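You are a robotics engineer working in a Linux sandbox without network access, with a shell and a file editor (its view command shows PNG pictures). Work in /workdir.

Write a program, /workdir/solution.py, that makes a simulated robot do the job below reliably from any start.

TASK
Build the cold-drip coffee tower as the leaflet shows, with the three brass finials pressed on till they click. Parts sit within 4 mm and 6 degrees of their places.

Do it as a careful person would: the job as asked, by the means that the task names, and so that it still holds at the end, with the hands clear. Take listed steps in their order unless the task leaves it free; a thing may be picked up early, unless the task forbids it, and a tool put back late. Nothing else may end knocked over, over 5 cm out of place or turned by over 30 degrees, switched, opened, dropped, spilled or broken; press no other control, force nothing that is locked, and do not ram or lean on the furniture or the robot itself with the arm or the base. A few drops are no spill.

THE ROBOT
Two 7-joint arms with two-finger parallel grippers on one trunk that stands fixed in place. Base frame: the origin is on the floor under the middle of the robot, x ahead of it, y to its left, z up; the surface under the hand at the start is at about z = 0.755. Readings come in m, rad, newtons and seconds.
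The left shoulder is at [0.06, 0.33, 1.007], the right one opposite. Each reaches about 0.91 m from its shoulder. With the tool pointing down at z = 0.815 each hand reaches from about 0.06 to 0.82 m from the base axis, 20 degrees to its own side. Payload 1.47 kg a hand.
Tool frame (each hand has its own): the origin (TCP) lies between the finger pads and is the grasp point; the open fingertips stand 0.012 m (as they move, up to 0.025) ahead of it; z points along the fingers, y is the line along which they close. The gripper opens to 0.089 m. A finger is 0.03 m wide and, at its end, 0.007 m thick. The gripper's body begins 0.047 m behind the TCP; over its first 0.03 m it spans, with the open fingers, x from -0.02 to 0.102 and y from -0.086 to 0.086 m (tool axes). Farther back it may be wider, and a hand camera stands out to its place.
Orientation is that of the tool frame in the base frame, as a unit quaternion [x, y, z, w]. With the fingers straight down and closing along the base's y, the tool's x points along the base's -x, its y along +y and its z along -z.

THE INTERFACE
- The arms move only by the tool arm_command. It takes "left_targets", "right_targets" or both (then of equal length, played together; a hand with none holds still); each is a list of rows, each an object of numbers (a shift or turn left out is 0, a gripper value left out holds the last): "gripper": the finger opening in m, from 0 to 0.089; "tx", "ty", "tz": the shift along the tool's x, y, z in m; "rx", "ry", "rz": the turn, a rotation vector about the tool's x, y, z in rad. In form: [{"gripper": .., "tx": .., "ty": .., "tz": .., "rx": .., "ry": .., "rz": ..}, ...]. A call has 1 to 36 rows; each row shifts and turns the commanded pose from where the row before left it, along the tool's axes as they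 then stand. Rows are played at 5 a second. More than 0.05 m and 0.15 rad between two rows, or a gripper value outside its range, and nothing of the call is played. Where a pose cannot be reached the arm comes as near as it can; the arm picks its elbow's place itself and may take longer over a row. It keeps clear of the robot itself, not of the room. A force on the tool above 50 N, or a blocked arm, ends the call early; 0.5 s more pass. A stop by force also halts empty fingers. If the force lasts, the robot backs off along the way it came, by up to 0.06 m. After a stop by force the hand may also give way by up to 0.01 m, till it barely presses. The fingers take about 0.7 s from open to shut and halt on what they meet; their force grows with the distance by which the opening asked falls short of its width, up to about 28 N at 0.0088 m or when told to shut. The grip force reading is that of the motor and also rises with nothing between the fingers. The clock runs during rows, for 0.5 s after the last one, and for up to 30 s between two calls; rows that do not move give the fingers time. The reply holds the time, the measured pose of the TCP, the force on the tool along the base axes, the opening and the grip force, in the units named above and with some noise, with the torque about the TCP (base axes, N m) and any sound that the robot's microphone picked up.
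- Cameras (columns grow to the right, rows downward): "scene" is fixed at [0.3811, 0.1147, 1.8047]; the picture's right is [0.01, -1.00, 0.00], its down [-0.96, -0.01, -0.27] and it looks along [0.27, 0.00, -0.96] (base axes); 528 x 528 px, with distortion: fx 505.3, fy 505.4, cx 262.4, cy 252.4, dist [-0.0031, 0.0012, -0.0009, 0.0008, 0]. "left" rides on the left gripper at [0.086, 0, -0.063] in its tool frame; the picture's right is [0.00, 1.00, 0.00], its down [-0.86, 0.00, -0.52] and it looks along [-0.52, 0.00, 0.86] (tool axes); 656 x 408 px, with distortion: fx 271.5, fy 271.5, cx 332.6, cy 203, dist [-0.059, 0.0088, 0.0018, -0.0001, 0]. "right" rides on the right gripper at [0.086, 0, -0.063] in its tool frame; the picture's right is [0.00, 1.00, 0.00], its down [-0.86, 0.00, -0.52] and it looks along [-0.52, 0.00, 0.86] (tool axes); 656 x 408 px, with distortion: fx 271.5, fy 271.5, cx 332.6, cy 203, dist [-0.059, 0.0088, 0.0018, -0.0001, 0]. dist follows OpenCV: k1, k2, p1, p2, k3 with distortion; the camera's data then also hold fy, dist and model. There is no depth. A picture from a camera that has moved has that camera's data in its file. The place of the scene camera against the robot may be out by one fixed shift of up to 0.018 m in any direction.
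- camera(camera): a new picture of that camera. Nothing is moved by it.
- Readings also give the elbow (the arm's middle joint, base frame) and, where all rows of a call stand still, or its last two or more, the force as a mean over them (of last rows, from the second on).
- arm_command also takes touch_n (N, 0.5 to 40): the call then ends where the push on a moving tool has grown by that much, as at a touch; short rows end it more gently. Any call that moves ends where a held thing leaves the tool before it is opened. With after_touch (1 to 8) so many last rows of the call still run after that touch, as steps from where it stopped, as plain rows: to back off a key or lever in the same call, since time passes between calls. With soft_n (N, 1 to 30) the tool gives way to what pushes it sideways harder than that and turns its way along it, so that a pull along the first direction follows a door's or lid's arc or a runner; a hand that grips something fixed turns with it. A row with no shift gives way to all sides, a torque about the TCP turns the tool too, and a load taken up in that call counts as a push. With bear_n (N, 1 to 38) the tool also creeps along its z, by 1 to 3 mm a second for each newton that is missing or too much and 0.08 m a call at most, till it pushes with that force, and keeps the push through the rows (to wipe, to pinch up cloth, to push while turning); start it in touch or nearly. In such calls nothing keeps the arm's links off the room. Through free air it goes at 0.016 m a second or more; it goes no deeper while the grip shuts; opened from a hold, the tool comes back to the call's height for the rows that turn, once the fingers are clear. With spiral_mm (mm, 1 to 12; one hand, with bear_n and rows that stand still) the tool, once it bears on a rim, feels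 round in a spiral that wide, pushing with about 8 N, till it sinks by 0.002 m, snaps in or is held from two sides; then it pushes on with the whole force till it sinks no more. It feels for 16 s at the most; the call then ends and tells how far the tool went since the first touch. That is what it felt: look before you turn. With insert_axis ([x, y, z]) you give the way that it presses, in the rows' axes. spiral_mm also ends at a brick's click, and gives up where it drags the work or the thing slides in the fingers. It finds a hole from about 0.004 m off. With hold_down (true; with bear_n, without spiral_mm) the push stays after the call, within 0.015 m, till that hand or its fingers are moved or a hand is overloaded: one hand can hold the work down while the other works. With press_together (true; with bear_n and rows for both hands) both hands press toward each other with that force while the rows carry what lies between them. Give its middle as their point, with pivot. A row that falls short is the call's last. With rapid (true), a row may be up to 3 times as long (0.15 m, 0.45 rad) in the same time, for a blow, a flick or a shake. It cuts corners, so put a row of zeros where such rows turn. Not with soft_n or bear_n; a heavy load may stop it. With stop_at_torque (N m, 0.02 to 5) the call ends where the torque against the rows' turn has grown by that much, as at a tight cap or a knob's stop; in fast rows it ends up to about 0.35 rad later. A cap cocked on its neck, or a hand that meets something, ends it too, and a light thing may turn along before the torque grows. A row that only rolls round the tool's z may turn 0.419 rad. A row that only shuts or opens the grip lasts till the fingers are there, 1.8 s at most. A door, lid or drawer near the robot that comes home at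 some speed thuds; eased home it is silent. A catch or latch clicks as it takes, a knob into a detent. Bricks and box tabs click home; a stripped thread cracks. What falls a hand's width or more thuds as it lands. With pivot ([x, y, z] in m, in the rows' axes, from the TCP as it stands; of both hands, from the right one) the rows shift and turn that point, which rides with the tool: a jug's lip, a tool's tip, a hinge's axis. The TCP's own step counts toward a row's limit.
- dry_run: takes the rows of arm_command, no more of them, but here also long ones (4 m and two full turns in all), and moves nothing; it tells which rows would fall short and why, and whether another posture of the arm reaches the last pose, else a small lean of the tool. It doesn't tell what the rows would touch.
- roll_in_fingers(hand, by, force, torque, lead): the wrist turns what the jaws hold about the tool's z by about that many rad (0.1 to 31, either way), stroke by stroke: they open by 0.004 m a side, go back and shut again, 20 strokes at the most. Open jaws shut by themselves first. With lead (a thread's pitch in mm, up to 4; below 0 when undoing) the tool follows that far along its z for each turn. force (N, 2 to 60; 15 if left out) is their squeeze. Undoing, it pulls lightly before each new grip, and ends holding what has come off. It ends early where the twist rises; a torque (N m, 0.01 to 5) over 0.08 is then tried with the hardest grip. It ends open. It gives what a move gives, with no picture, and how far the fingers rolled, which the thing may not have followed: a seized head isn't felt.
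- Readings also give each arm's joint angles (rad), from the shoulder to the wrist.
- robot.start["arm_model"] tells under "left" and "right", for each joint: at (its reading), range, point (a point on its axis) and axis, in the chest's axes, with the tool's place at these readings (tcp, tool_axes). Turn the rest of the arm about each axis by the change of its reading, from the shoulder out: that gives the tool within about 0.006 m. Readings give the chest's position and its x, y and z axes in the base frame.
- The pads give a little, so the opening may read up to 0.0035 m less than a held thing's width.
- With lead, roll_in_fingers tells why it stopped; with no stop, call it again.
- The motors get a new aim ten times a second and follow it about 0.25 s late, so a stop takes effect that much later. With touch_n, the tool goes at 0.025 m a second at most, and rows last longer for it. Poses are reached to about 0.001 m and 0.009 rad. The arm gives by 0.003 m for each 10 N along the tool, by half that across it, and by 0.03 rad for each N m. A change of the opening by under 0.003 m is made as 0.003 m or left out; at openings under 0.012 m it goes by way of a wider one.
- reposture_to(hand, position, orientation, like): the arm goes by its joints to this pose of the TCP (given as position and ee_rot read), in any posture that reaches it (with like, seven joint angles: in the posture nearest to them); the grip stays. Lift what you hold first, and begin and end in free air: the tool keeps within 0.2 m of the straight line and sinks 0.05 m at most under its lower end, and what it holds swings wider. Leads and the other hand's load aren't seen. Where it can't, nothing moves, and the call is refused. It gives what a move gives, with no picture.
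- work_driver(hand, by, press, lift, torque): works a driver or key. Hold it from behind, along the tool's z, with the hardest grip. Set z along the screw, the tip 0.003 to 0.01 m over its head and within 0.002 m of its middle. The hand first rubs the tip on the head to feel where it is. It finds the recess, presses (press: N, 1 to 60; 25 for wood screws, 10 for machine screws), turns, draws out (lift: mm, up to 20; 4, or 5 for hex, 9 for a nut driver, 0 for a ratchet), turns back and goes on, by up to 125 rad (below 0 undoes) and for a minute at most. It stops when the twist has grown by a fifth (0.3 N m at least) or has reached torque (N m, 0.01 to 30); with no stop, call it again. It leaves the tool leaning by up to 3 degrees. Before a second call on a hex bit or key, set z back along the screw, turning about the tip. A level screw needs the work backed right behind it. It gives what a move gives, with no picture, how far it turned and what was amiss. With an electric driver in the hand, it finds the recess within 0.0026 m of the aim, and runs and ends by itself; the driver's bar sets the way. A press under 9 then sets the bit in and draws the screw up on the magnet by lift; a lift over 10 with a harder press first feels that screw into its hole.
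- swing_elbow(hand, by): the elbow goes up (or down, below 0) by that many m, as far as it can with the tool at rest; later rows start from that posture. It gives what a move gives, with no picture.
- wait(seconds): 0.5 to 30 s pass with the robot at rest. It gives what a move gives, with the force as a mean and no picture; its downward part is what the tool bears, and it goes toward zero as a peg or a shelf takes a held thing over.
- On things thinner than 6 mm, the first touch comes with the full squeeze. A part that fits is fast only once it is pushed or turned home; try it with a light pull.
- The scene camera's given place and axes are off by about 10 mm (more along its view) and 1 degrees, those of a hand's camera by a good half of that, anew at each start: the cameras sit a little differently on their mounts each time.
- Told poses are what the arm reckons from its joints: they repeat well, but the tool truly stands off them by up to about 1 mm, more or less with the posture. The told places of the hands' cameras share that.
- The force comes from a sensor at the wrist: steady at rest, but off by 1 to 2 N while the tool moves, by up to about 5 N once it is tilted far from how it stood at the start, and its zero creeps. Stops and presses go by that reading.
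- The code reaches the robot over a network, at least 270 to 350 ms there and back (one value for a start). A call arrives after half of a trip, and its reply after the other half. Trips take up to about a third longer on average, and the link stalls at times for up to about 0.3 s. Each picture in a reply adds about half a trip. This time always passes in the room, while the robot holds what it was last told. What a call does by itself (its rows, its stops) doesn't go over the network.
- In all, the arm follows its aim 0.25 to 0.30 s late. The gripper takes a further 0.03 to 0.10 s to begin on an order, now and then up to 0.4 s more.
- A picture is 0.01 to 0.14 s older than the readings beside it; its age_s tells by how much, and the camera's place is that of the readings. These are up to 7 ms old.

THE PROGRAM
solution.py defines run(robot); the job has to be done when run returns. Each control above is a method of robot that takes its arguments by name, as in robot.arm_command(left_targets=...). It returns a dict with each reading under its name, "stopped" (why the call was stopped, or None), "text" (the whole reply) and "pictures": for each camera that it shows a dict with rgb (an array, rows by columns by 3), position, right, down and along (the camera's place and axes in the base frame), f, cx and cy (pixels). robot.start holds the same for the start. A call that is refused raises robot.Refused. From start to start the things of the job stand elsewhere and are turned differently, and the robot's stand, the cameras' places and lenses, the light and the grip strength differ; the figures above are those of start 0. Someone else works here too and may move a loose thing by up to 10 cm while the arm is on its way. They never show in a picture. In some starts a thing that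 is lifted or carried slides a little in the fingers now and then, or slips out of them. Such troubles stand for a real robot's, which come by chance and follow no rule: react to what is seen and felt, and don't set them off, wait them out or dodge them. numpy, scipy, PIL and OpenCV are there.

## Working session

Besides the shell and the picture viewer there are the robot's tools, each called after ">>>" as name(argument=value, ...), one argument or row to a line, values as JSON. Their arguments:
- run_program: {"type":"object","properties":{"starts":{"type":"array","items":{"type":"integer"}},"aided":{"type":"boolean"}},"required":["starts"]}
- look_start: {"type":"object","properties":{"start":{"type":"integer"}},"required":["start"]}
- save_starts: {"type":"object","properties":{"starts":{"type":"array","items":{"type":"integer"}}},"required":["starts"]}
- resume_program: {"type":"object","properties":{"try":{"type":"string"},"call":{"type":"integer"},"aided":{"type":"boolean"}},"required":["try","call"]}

Start 0 reads:
time: 0.0
left_position: [0.4195, 0.1951, 1.0412]
left_ee_rot: [0.0, 1.0, 0.0, 0.0]
left_contact_force: [0.0, 0.0, 0.0]
left_moment: [0.0, 0.0, 0.0]
left_width: 0.0889
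left_finger_force: 0.0
left_joint angles: [1.374, -0.511, -0.815, 2.136, -0.372, 1.388, -2.442]
left_elbow: [0.0749, 0.447, 1.2801]
right_position: [0.449, -0.1106, 1.0148]
right_ee_rot: [0.0, 1.0, 0.0, -0.001]
right_contact_force: [0.0, 0.0, 0.0]
right_moment: [0.0, 0.0, 0.0]
right_width: 0.0889
right_finger_force: 0.0
right_joint angles: [0.56, -0.101, -0.045, 2.014, -0.005, 1.23, -2.625]
right_elbow: [0.0801, -0.3202, 1.304]
chest position: [-0.0001, 0.0001, 1.007]
chest axes: [[1.0, 0.0, 0.0], [0.0, 1.0, 0.0], [0.0, 0.0, 1.0]]
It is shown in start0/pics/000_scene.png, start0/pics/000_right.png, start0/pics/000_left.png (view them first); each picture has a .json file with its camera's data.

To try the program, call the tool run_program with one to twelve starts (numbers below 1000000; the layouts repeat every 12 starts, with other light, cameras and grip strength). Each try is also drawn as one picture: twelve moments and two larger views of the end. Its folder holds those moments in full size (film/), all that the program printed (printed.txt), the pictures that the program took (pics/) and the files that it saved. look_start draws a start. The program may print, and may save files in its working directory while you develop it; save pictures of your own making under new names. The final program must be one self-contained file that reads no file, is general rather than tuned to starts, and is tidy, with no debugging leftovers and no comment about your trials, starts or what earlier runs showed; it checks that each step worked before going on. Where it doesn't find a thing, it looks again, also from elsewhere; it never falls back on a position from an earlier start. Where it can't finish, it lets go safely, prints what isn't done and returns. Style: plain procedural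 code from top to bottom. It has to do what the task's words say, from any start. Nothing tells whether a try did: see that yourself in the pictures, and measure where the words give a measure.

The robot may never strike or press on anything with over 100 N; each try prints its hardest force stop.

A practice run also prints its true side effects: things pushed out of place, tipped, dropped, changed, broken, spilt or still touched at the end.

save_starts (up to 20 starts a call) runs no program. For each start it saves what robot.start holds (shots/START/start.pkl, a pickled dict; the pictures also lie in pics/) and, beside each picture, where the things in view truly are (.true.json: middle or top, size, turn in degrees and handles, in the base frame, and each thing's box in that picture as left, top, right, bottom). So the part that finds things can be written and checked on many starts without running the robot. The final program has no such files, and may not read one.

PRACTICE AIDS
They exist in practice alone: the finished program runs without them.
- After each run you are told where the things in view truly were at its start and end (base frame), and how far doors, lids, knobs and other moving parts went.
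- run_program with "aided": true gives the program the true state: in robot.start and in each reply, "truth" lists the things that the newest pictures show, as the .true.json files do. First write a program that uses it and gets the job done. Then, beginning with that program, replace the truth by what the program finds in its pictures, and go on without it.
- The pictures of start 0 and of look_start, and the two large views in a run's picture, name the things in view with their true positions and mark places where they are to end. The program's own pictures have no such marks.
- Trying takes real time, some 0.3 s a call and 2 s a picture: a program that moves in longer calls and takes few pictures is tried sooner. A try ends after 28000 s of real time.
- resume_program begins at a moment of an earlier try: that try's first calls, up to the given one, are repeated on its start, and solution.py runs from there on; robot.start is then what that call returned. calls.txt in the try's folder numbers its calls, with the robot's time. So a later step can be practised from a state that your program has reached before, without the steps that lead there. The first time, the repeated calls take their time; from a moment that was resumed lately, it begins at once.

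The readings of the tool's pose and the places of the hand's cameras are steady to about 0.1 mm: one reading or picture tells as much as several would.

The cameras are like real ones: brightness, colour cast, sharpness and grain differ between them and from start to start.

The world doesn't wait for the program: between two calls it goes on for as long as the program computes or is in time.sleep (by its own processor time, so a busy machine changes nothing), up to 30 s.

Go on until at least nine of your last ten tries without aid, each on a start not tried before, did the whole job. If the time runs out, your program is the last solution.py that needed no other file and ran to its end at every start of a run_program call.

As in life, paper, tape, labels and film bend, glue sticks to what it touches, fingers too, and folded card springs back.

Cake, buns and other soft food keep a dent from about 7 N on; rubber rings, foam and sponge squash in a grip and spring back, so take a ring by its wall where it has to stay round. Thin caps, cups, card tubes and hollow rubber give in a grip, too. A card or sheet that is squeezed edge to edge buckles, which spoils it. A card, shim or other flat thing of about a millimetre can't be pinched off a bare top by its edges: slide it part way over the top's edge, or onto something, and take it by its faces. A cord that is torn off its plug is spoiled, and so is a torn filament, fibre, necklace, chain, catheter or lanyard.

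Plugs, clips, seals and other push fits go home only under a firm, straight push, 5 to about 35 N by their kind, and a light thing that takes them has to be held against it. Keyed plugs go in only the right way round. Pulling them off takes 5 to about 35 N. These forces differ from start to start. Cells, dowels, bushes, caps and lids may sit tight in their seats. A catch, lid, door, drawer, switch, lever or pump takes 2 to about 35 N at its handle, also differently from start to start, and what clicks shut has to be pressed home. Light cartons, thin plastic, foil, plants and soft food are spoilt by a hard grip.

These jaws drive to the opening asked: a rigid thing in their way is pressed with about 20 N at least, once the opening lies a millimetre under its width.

```bash
cd /workdir; ls -laR . | head -50; cat start0/pics/*.json; nproc; free -g; python3 --version
```

```text
.:
total 16
drwxr-xr-x  4 agent agent 4096 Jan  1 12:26 .
drwxr-xr-x 22 root  root  4096 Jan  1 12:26 ..
drwxr-xr-x  2 agent agent 4096 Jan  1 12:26 pics
drwxr-xr-x  3 agent agent 4096 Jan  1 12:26 start0

./pics:
total 8
drwxr-xr-x 2 agent agent 4096 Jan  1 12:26 .
drwxr-xr-x 4 agent agent 4096 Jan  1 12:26 ..

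./start0:
total 12
drwxr-xr-x 3 agent agent 4096 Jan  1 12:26 .
drwxr-xr-x 4 agent agent 4096 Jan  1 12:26 ..
drwxr-xr-x 2 agent agent 4096 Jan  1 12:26 pics

./start0/pics:
total 1168
drwxr-xr-x 2 agent agent   4096 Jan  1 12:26 .
drwxr-xr-x 3 agent agent   4096 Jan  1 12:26 ..
-rw-r--r-- 1 agent agent    271 Jan  1  1970 000_left.json
-rw-r--r-- 1 agent agent 351752 Jan  1  1970 000_left.png
-rw-r--r-- 1 agent agent    274 Jan  1  1970 000_right.json
-rw-r--r-- 1 agent agent 386340 Jan  1  1970 000_right.png
-rw-r--r-- 1 agent agent    274 Jan  1  1970 000_scene.json
-rw-r--r-- 1 agent agent 432300 Jan  1  1970 000_scene.png
{"position": [0.3334, 0.1955, 1.105], "right": [0.0003, 1.0, 0.0017], "down": [0.8559, -0.001, 0.5172], "along": [0.5172, 0.0013, -0.8559], "f": 271.5, "cx": 332.6, "cy": 203.0, "fy": 271.5, "dist": [-0.059, 0.0088, 0.0018, -0.0001, 0], "model": "radial", "age_s": 0.122}{"position": [0.3623, -0.1114, 1.0787], "right": [0.0005, 1.0, 0.0005], "down": [0.8567, -0.0007, 0.5159], "along": [0.5159, 0.0002, -0.8567], "f": 271.5, "cx": 332.6, "cy": 203.0, "fy": 271.5, "dist": [-0.059, 0.0088, 0.0018, -0.0001, 0], "model": "radial", "age_s": 0.107}{"position": [0.3811, 0.1147, 1.8047], "right": [0.0057, -1.0, 0.0], "down": [-0.9619, -0.0055, -0.2735], "along": [0.2735, 0.0016, -0.9619], "f": 505.3, "cx": 262.4, "cy": 252.4, "fy": 505.4, "dist": [-0.0031, 0.0012, -0.0009, 0.0008, 0], "model": "radial", "age_s": 0.116}2
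               total        used        free      shared  buff/cache   available
Mem:               3           0           3           0           0           3
Swap:              0           0           0
Python 3.13.15
```

View /workdir/start0/pics/000_scene.png

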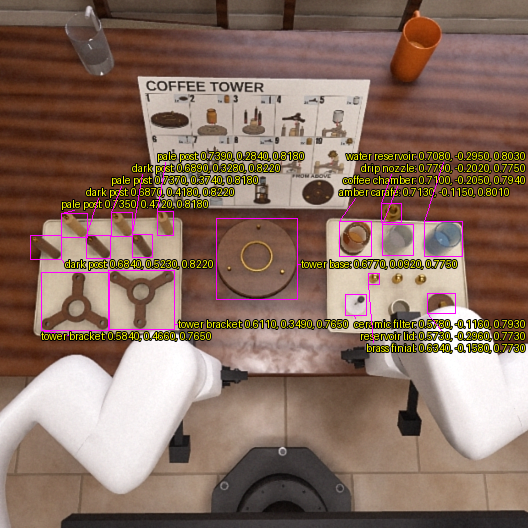

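View /workdir/start0/pics/000_left.png

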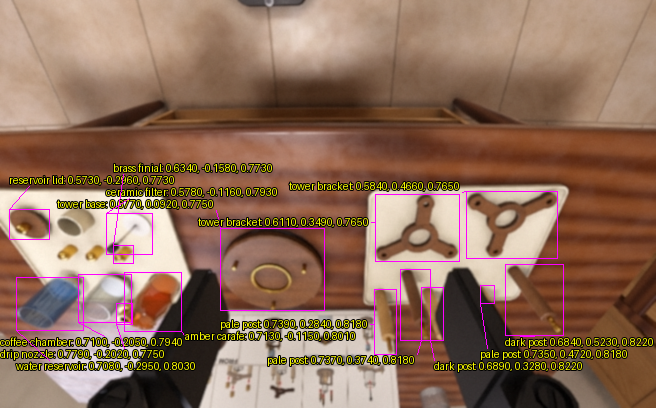

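View /workdir/start0/pics/000_right.png

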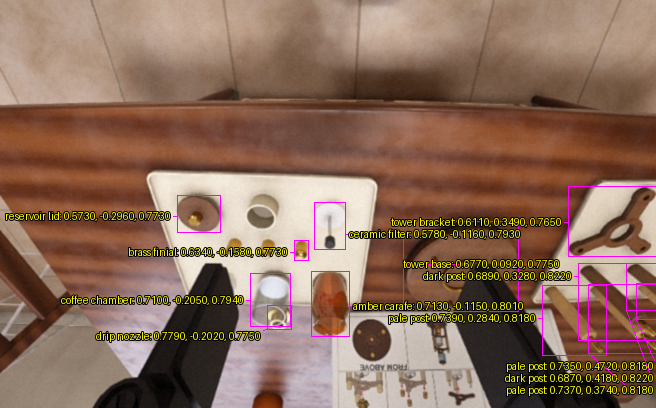

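>>> save_starts(
  starts=[0,1,2,3,4,5,6,7,8,9,10,11],
)

```text
shots/0: start.pkl, pics/000_scene.true.json, pics/000_right.true.json, pics/000_left.true.json
shots/1: start.pkl, pics/000_scene.true.json, pics/000_right.true.json, pics/000_left.true.json
shots/2: start.pkl, pics/000_scene.true.json, pics/000_right.true.json, pics/000_left.true.json
shots/3: start.pkl, pics/000_scene.true.json, pics/000_right.true.json, pics/000_left.true.json
shots/4: start.pkl, pics/000_scene.true.json, pics/000_right.true.json, pics/000_left.true.json
shots/5: start.pkl, pics/000_scene.true.json, pics/000_right.true.json, pics/000_left.true.json
shots/6: start.pkl, pics/000_scene.true.json, pics/000_right.true.json, pics/000_left.true.json
shots/7: start.pkl, pics/000_scene.true.json, pics/000_right.true.json, pics/000_left.true.json
shots/8: start.pkl, pics/000_scene.true.json, pics/000_right.true.json, pics/000_left.true.json
shots/9: start.pkl, pics/000_scene.true.json, pics/000_right.true.json, pics/000_left.true.json
shots/10: start.pkl, pics/000_scene.true.json, pics/000_right.true.json, pics/000_left.true.json
shots/11: start.pkl, pics/000_scene.true.json, pics/000_right.true.json, pics/000_left.true.json
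```

```bash
cd /workdir; ls -R shots/0; cat shots/0/pics/000_scene.true.json; echo; python3 -c "
import pickle
s=pickle.load(open('shots/0/start.pkl','rb'))
for k,v in s.items():
    if k=='pictures':
        for c,p in v.items():
            print(c,{a:(b.shape if a=='rgb' else b) for a,b in p.items()})
    else: print(k,v)
"; pip list 2>/dev/null
```

```text
shots/0:
pics
start.pkl

shots/0/pics:
000_left.json
000_left.png
000_left.true.json
000_right.json
000_right.png
000_right.true.json
000_scene.json
000_scene.png
000_scene.true.json
{"time_s": 0.0, "things": [{"name": "tower base", "centre": [0.677, 0.092, 0.775], "size": [0.176, 0.172, 0.04], "yaw": -93.0, "tilt": 0, "foot_top_z": [0.755, 0.795], "box": [216, 218, 297, 299]}, {"name": "dark post", "centre": [0.684, 0.523, 0.822], "size": [0.022, 0.022, 0.124], "yaw": -89.0, "tilt": 0, "foot_top_z": [0.76, 0.884], "box": [30, 235, 61, 259]}, {"name": "pale post", "centre": [0.735, 0.472, 0.818], "size": [0.022, 0.022, 0.116], "yaw": -89.0, "tilt": 0, "foot_top_z": [0.76, 0.876], "box": [61, 213, 87, 237]}, {"name": "dark post", "centre": [0.687, 0.418, 0.822], "size": [0.022, 0.022, 0.124], "yaw": -89.0, "tilt": 0, "foot_top_z": [0.76, 0.884], "box": [86, 235, 110, 258]}, {"name": "pale post", "centre": [0.737, 0.374, 0.818], "size": [0.022, 0.022, 0.116], "yaw": -89.0, "tilt": 0, "foot_top_z": [0.76, 0.876], "box": [111, 212, 132, 236]}, {"name": "dark post", "centre": [0.689, 0.328, 0.822], "size": [0.022, 0.022, 0.124], "yaw": -89.0, "tilt": 0, "foot_top_z": [0.76, 0.884], "box": [132, 234, 152, 257]}, {"name": "pale post", "centre": [0.739, 0.284, 0.818], "size": [0.022, 0.022, 0.116], "yaw": -89.0, "tilt": 0, "foot_top_z": [0.76, 0.876], "box": [157, 211, 173, 235]}, {"name": "tower bracket", "centre": [0.584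, 0.466, 0.765], "size": [0.135, 0.121, 0.01], "yaw": -89.0, "tilt": 0, "foot_top_z": [0.76, 0.77], "box": [41, 272, 109, 330]}, {"name": "tower bracket", "centre": [0.611, 0.349, 0.765], "size": [0.135, 0.121, 0.01], "yaw": -29.0, "tilt": 0, "foot_top_z": [0.76, 0.77], "box": [108, 270, 174, 329]}, {"name": "amber carafe", "centre": [0.713, -0.115, 0.801], "size": [0.056, 0.056, 0.083], "yaw": -92.0, "tilt": 0, "foot_top_z": [0.76, 0.843], "box": [339, 221, 371, 256]}, {"name": "coffee chamber", "centre": [0.71, -0.205, 0.794], "size": [0.052, 0.052, 0.068], "yaw": -92.0, "tilt": 0, "foot_top_z": [0.76, 0.828], "box": [382, 224, 413, 255]}, {"name": "ceramic filter", "centre": [0.578, -0.116, 0.793], "size": [0.044, 0.044, 0.066], "yaw": -92.0, "tilt": 0, "foot_top_z": [0.76, 0.826], "box": [345, 294, 366, 315]}, {"name": "drip nozzle", "centre": [0.779, -0.202, 0.775], "size": [0.042, 0.041, 0.041], "yaw": -89.0, "tilt": 0, "foot_top_z": [0.755, 0.796], "box": [381, 203, 401, 222]}, {"name": "water reservoir", "centre": [0.708, -0.295, 0.803], "size": [0.056, 0.056, 0.086], "yaw": -92.0, "tilt": 0, "foot_top_z": [0.76, 0.846], "box": [424, 221, 462, 256]}, {"name": "reservoir lid", "centre": [0.573, -0.296, 0.773], "size": [0.058, 0.057, 0.027], "yaw": -92.0, "tilt": 0, "foot_top_z": [0.76, 0.787], "box": [427, 293, 455, 313]}, {"name": "brass finial", "centre": [0.634, -0.158, 0.773], "size": [0.019, 0.019, 0.026], "yaw": -92.0, "tilt": 0, "foot_top_z": [0.76, 0.786], "box": [368, 273, 379, 284]}]}
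stopped None
text time: 0.0
left_position: [0.4195, 0.1951, 1.0412]
left_ee_rot: [0.0, 1.0, 0.0, 0.0]
left_contact_force: [0.0, 0.0, 0.0]
left_moment: [0.0, 0.0, 0.0]
left_width: 0.0889
left_finger_force: 0.0
left_joint angles: [1.374, -0.511, -0.815, 2.136, -0.372, 1.388, -2.442]
left_elbow: [0.0749, 0.447, 1.2801]
right_position: [0.449, -0.1106, 1.0148]
right_ee_rot: [0.0, 1.0, 0.0, -0.001]
right_contact_force: [0.0, 0.0, 0.0]
right_moment: [0.0, 0.0, 0.0]
right_width: 0.0889
right_finger_force: 0.0
right_joint angles: [0.56, -0.101, -0.045, 2.014, -0.005, 1.23, -2.625]
right_elbow: [0.0801, -0.3202, 1.304]
chest position: [-0.0001, 0.0001, 1.007]
chest axes: [[1.0, 0.0, 0.0], [0.0, 1.0, 0.0], [0.0, 0.0, 1.0]]
time 0.0
left_position [0.4195, 0.1951, 1.0412]
left_ee_rot [0.0, 1.0, 0.0, 0.0]
left_contact_force [0.0, 0.0, 0.0]
left_moment [0.0, 0.0, 0.0]
left_width 0.0889
left_finger_force 0.0
left_joint angles [1.374, -0.511, -0.815, 2.136, -0.372, 1.388, -2.442]
left_elbow [0.0749, 0.447, 1.2801]
right_position [0.449, -0.1106, 1.0148]
right_ee_rot [0.0, 1.0, 0.0, -0.001]
right_contact_force [0.0, 0.0, 0.0]
right_moment [0.0, 0.0, 0.0]
right_width 0.0889
right_finger_force 0.0
right_joint angles [0.56, -0.101, -0.045, 2.014, -0.005, 1.23, -2.625]
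right_elbow [0.0801, -0.3202, 1.304]
chest position [-0.0001, 0.0001, 1.007]
chest axes [[1.0, 0.0, 0.0], [0.0, 1.0, 0.0], [0.0, 0.0, 1.0]]
scene {'position': array([0.3811, 0.1147, 1.8047]), 'right': array([ 0.0057, -1.    ,  0.    ]), 'down': array([-0.9619, -0.0055, -0.2735]), 'along': array([ 0.2735,  0.0016, -0.9619]), 'f': 505.3, 'cx': 262.4, 'cy': 252.4, 'fy': 505.4, 'dist': array([-0.0031,  0.0012, -0.0009,  0.0008,  0.    ]), 'model': 'radial', 'age_s': 0.116, 'rgb': (528, 528, 3)}
right {'position': array([ 0.3623, -0.1114,  1.0787]), 'right': array([5.e-04, 1.e+00, 5.e-04]), 'down': array([ 8.567e-01, -7.000e-04,  5.159e-01]), 'along': array([ 5.159e-01,  2.000e-04, -8.567e-01]), 'f': 271.5, 'cx': 332.6, 'cy': 203.0, 'fy': 271.5, 'dist': array([-0.059 ,  0.0088,  0.0018, -0.0001,  0.    ]), 'model': 'radial', 'age_s': 0.107, 'rgb': (408, 656, 3)}
left {'position': array([0.3334, 0.1955, 1.105 ]), 'right': array([3.0e-04, 1.0e+00, 1.7e-03]), 'down': array([ 0.8559, -0.001 ,  0.5172]), 'along': array([ 0.5172,  0.0013, -0.8559]), 'f': 271.5, 'cx': 332.6, 'cy': 203.0, 'fy': 271.5, 'dist': array([-0.059 ,  0.0088,  0.0018, -0.0001,  0.    ]), 'model': 'radial', 'age_s': 0.122, 'rgb': (408, 656, 3)}
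arm_model {'left': {'at': [1.37375, -0.51208, -0.81472, 2.13698, -0.37141, 1.38684, -2.44206], 'range': [[-3.05433, 3.05433], [-2.02458, 2.05949], [-3.05433, 3.05433], [-0.05236, 3.15905], [-3.05433, 3.05433], [-1.65806, 3.10669], [-3.05433, 3.05433]], 'point': [[0.06, 0.33, 0.0], [0.06, 0.33, 0.0], [0.0319, 0.4708, 0.2554], [0.0755, 0.4475, 0.2731], [0.3614, 0.2438, 0.2811], [0.3614, 0.2438, 0.2811], [0.4196, 0.195, 0.184]], 'axis': [[0.0, 0.0, -1.0], [0.9807, 0.1957, 0.0], [0.0959, -0.4806, -0.8717], [0.5487, 0.7562, -0.3565], [-0.7524, 0.6326, 0.1838], [0.6436, 0.7654, 0.0003], [0.0005, -0.0008, 1.0]], 'slides': [False, False, False, False, False, False, False], 'tcp': [0.4195, 0.1951, 0.0342], 'tool_axes': [[-1.0, -0.0004, 0.0005], [-0.0004, 1.0, 0.0008], [-0.0005, 0.0008, -1.0]]}, 'right': {'at': [0.5606, -0.10175, -0.04485, 2.01498, -0.00454, 1.23028, -2.62428], 'range': [[-3.05433, 3.05433], [-2.02458, 2.05949], [-3.05433, 3.05433], [-0.05236, 3.15905], [-3.05433, 3.05433], [-1.65806, 3.10669], [-3.05433, 3.05433]], 'point': [[0.06, -0.33, 0.0], [0.06, -0.33, 0.0], [0.0348, -0.3458, 0.2915], [0.0802, -0.3201, 0.2968], [0.3834, -0.1479, 0.2548], [0.3834, -0.1479, 0.2548], [0.4493, -0.1104, 0.1576]], 'axis': [[0.0, 0.0, 1.0], [-0.5316, 0.847, 0.0], [-0.086, -0.054, 0.9948], [-0.4933, 0.8698, 0.0046], [0.8186, 0.466, -0.3358], [-0.4946, 0.8691, 0.0004], [-0.0019, -0.0007, -1.0]], 'slides': [False, False, False, False, False, False, False], 'tcp': [0.449, -0.1105, 0.0078], 'tool_axes': [[-1.0, -0.0002, 0.0019], [-0.0002, 1.0, -0.0007], [-0.0019, -0.0007, -1.0]]}}
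```

```bash
cd /workdir; mkdir -p v; python3 -c "
from PIL import Image
import pickle
s=pickle.load(open('shots/0/start.pkl','rb'))
im=Image.fromarray(s['pictures']['scene']['rgb'])
im.crop((120,60,390,220)).resize((1620,960),Image.LANCZOS).save('v/a.png')
im.crop((20,190,500,350)).resize((1920,640),Image.LANCZOS).save('v/b.png')
ims=[Image.fromarray(pickle.load(open(f'shots/{i}/start.pkl','rb'))['pictures']['scene']['rgb']) for i in range(12)]
W=Image.new('RGB',(528*4,400*3))
for i,m in enumerate(ims): W.paste(m.crop((0,0,528,400)),((i%4)*528,(i//4)*400))
W.save('v/c.png')
"; pip list 2>/dev/null | head -30; python3 -c "import cv2,scipy,numpy;print(cv2.__version__,scipy.__version__,numpy.__version__)"
```

```text
4.12.0 1.16.1 2.3.5
```

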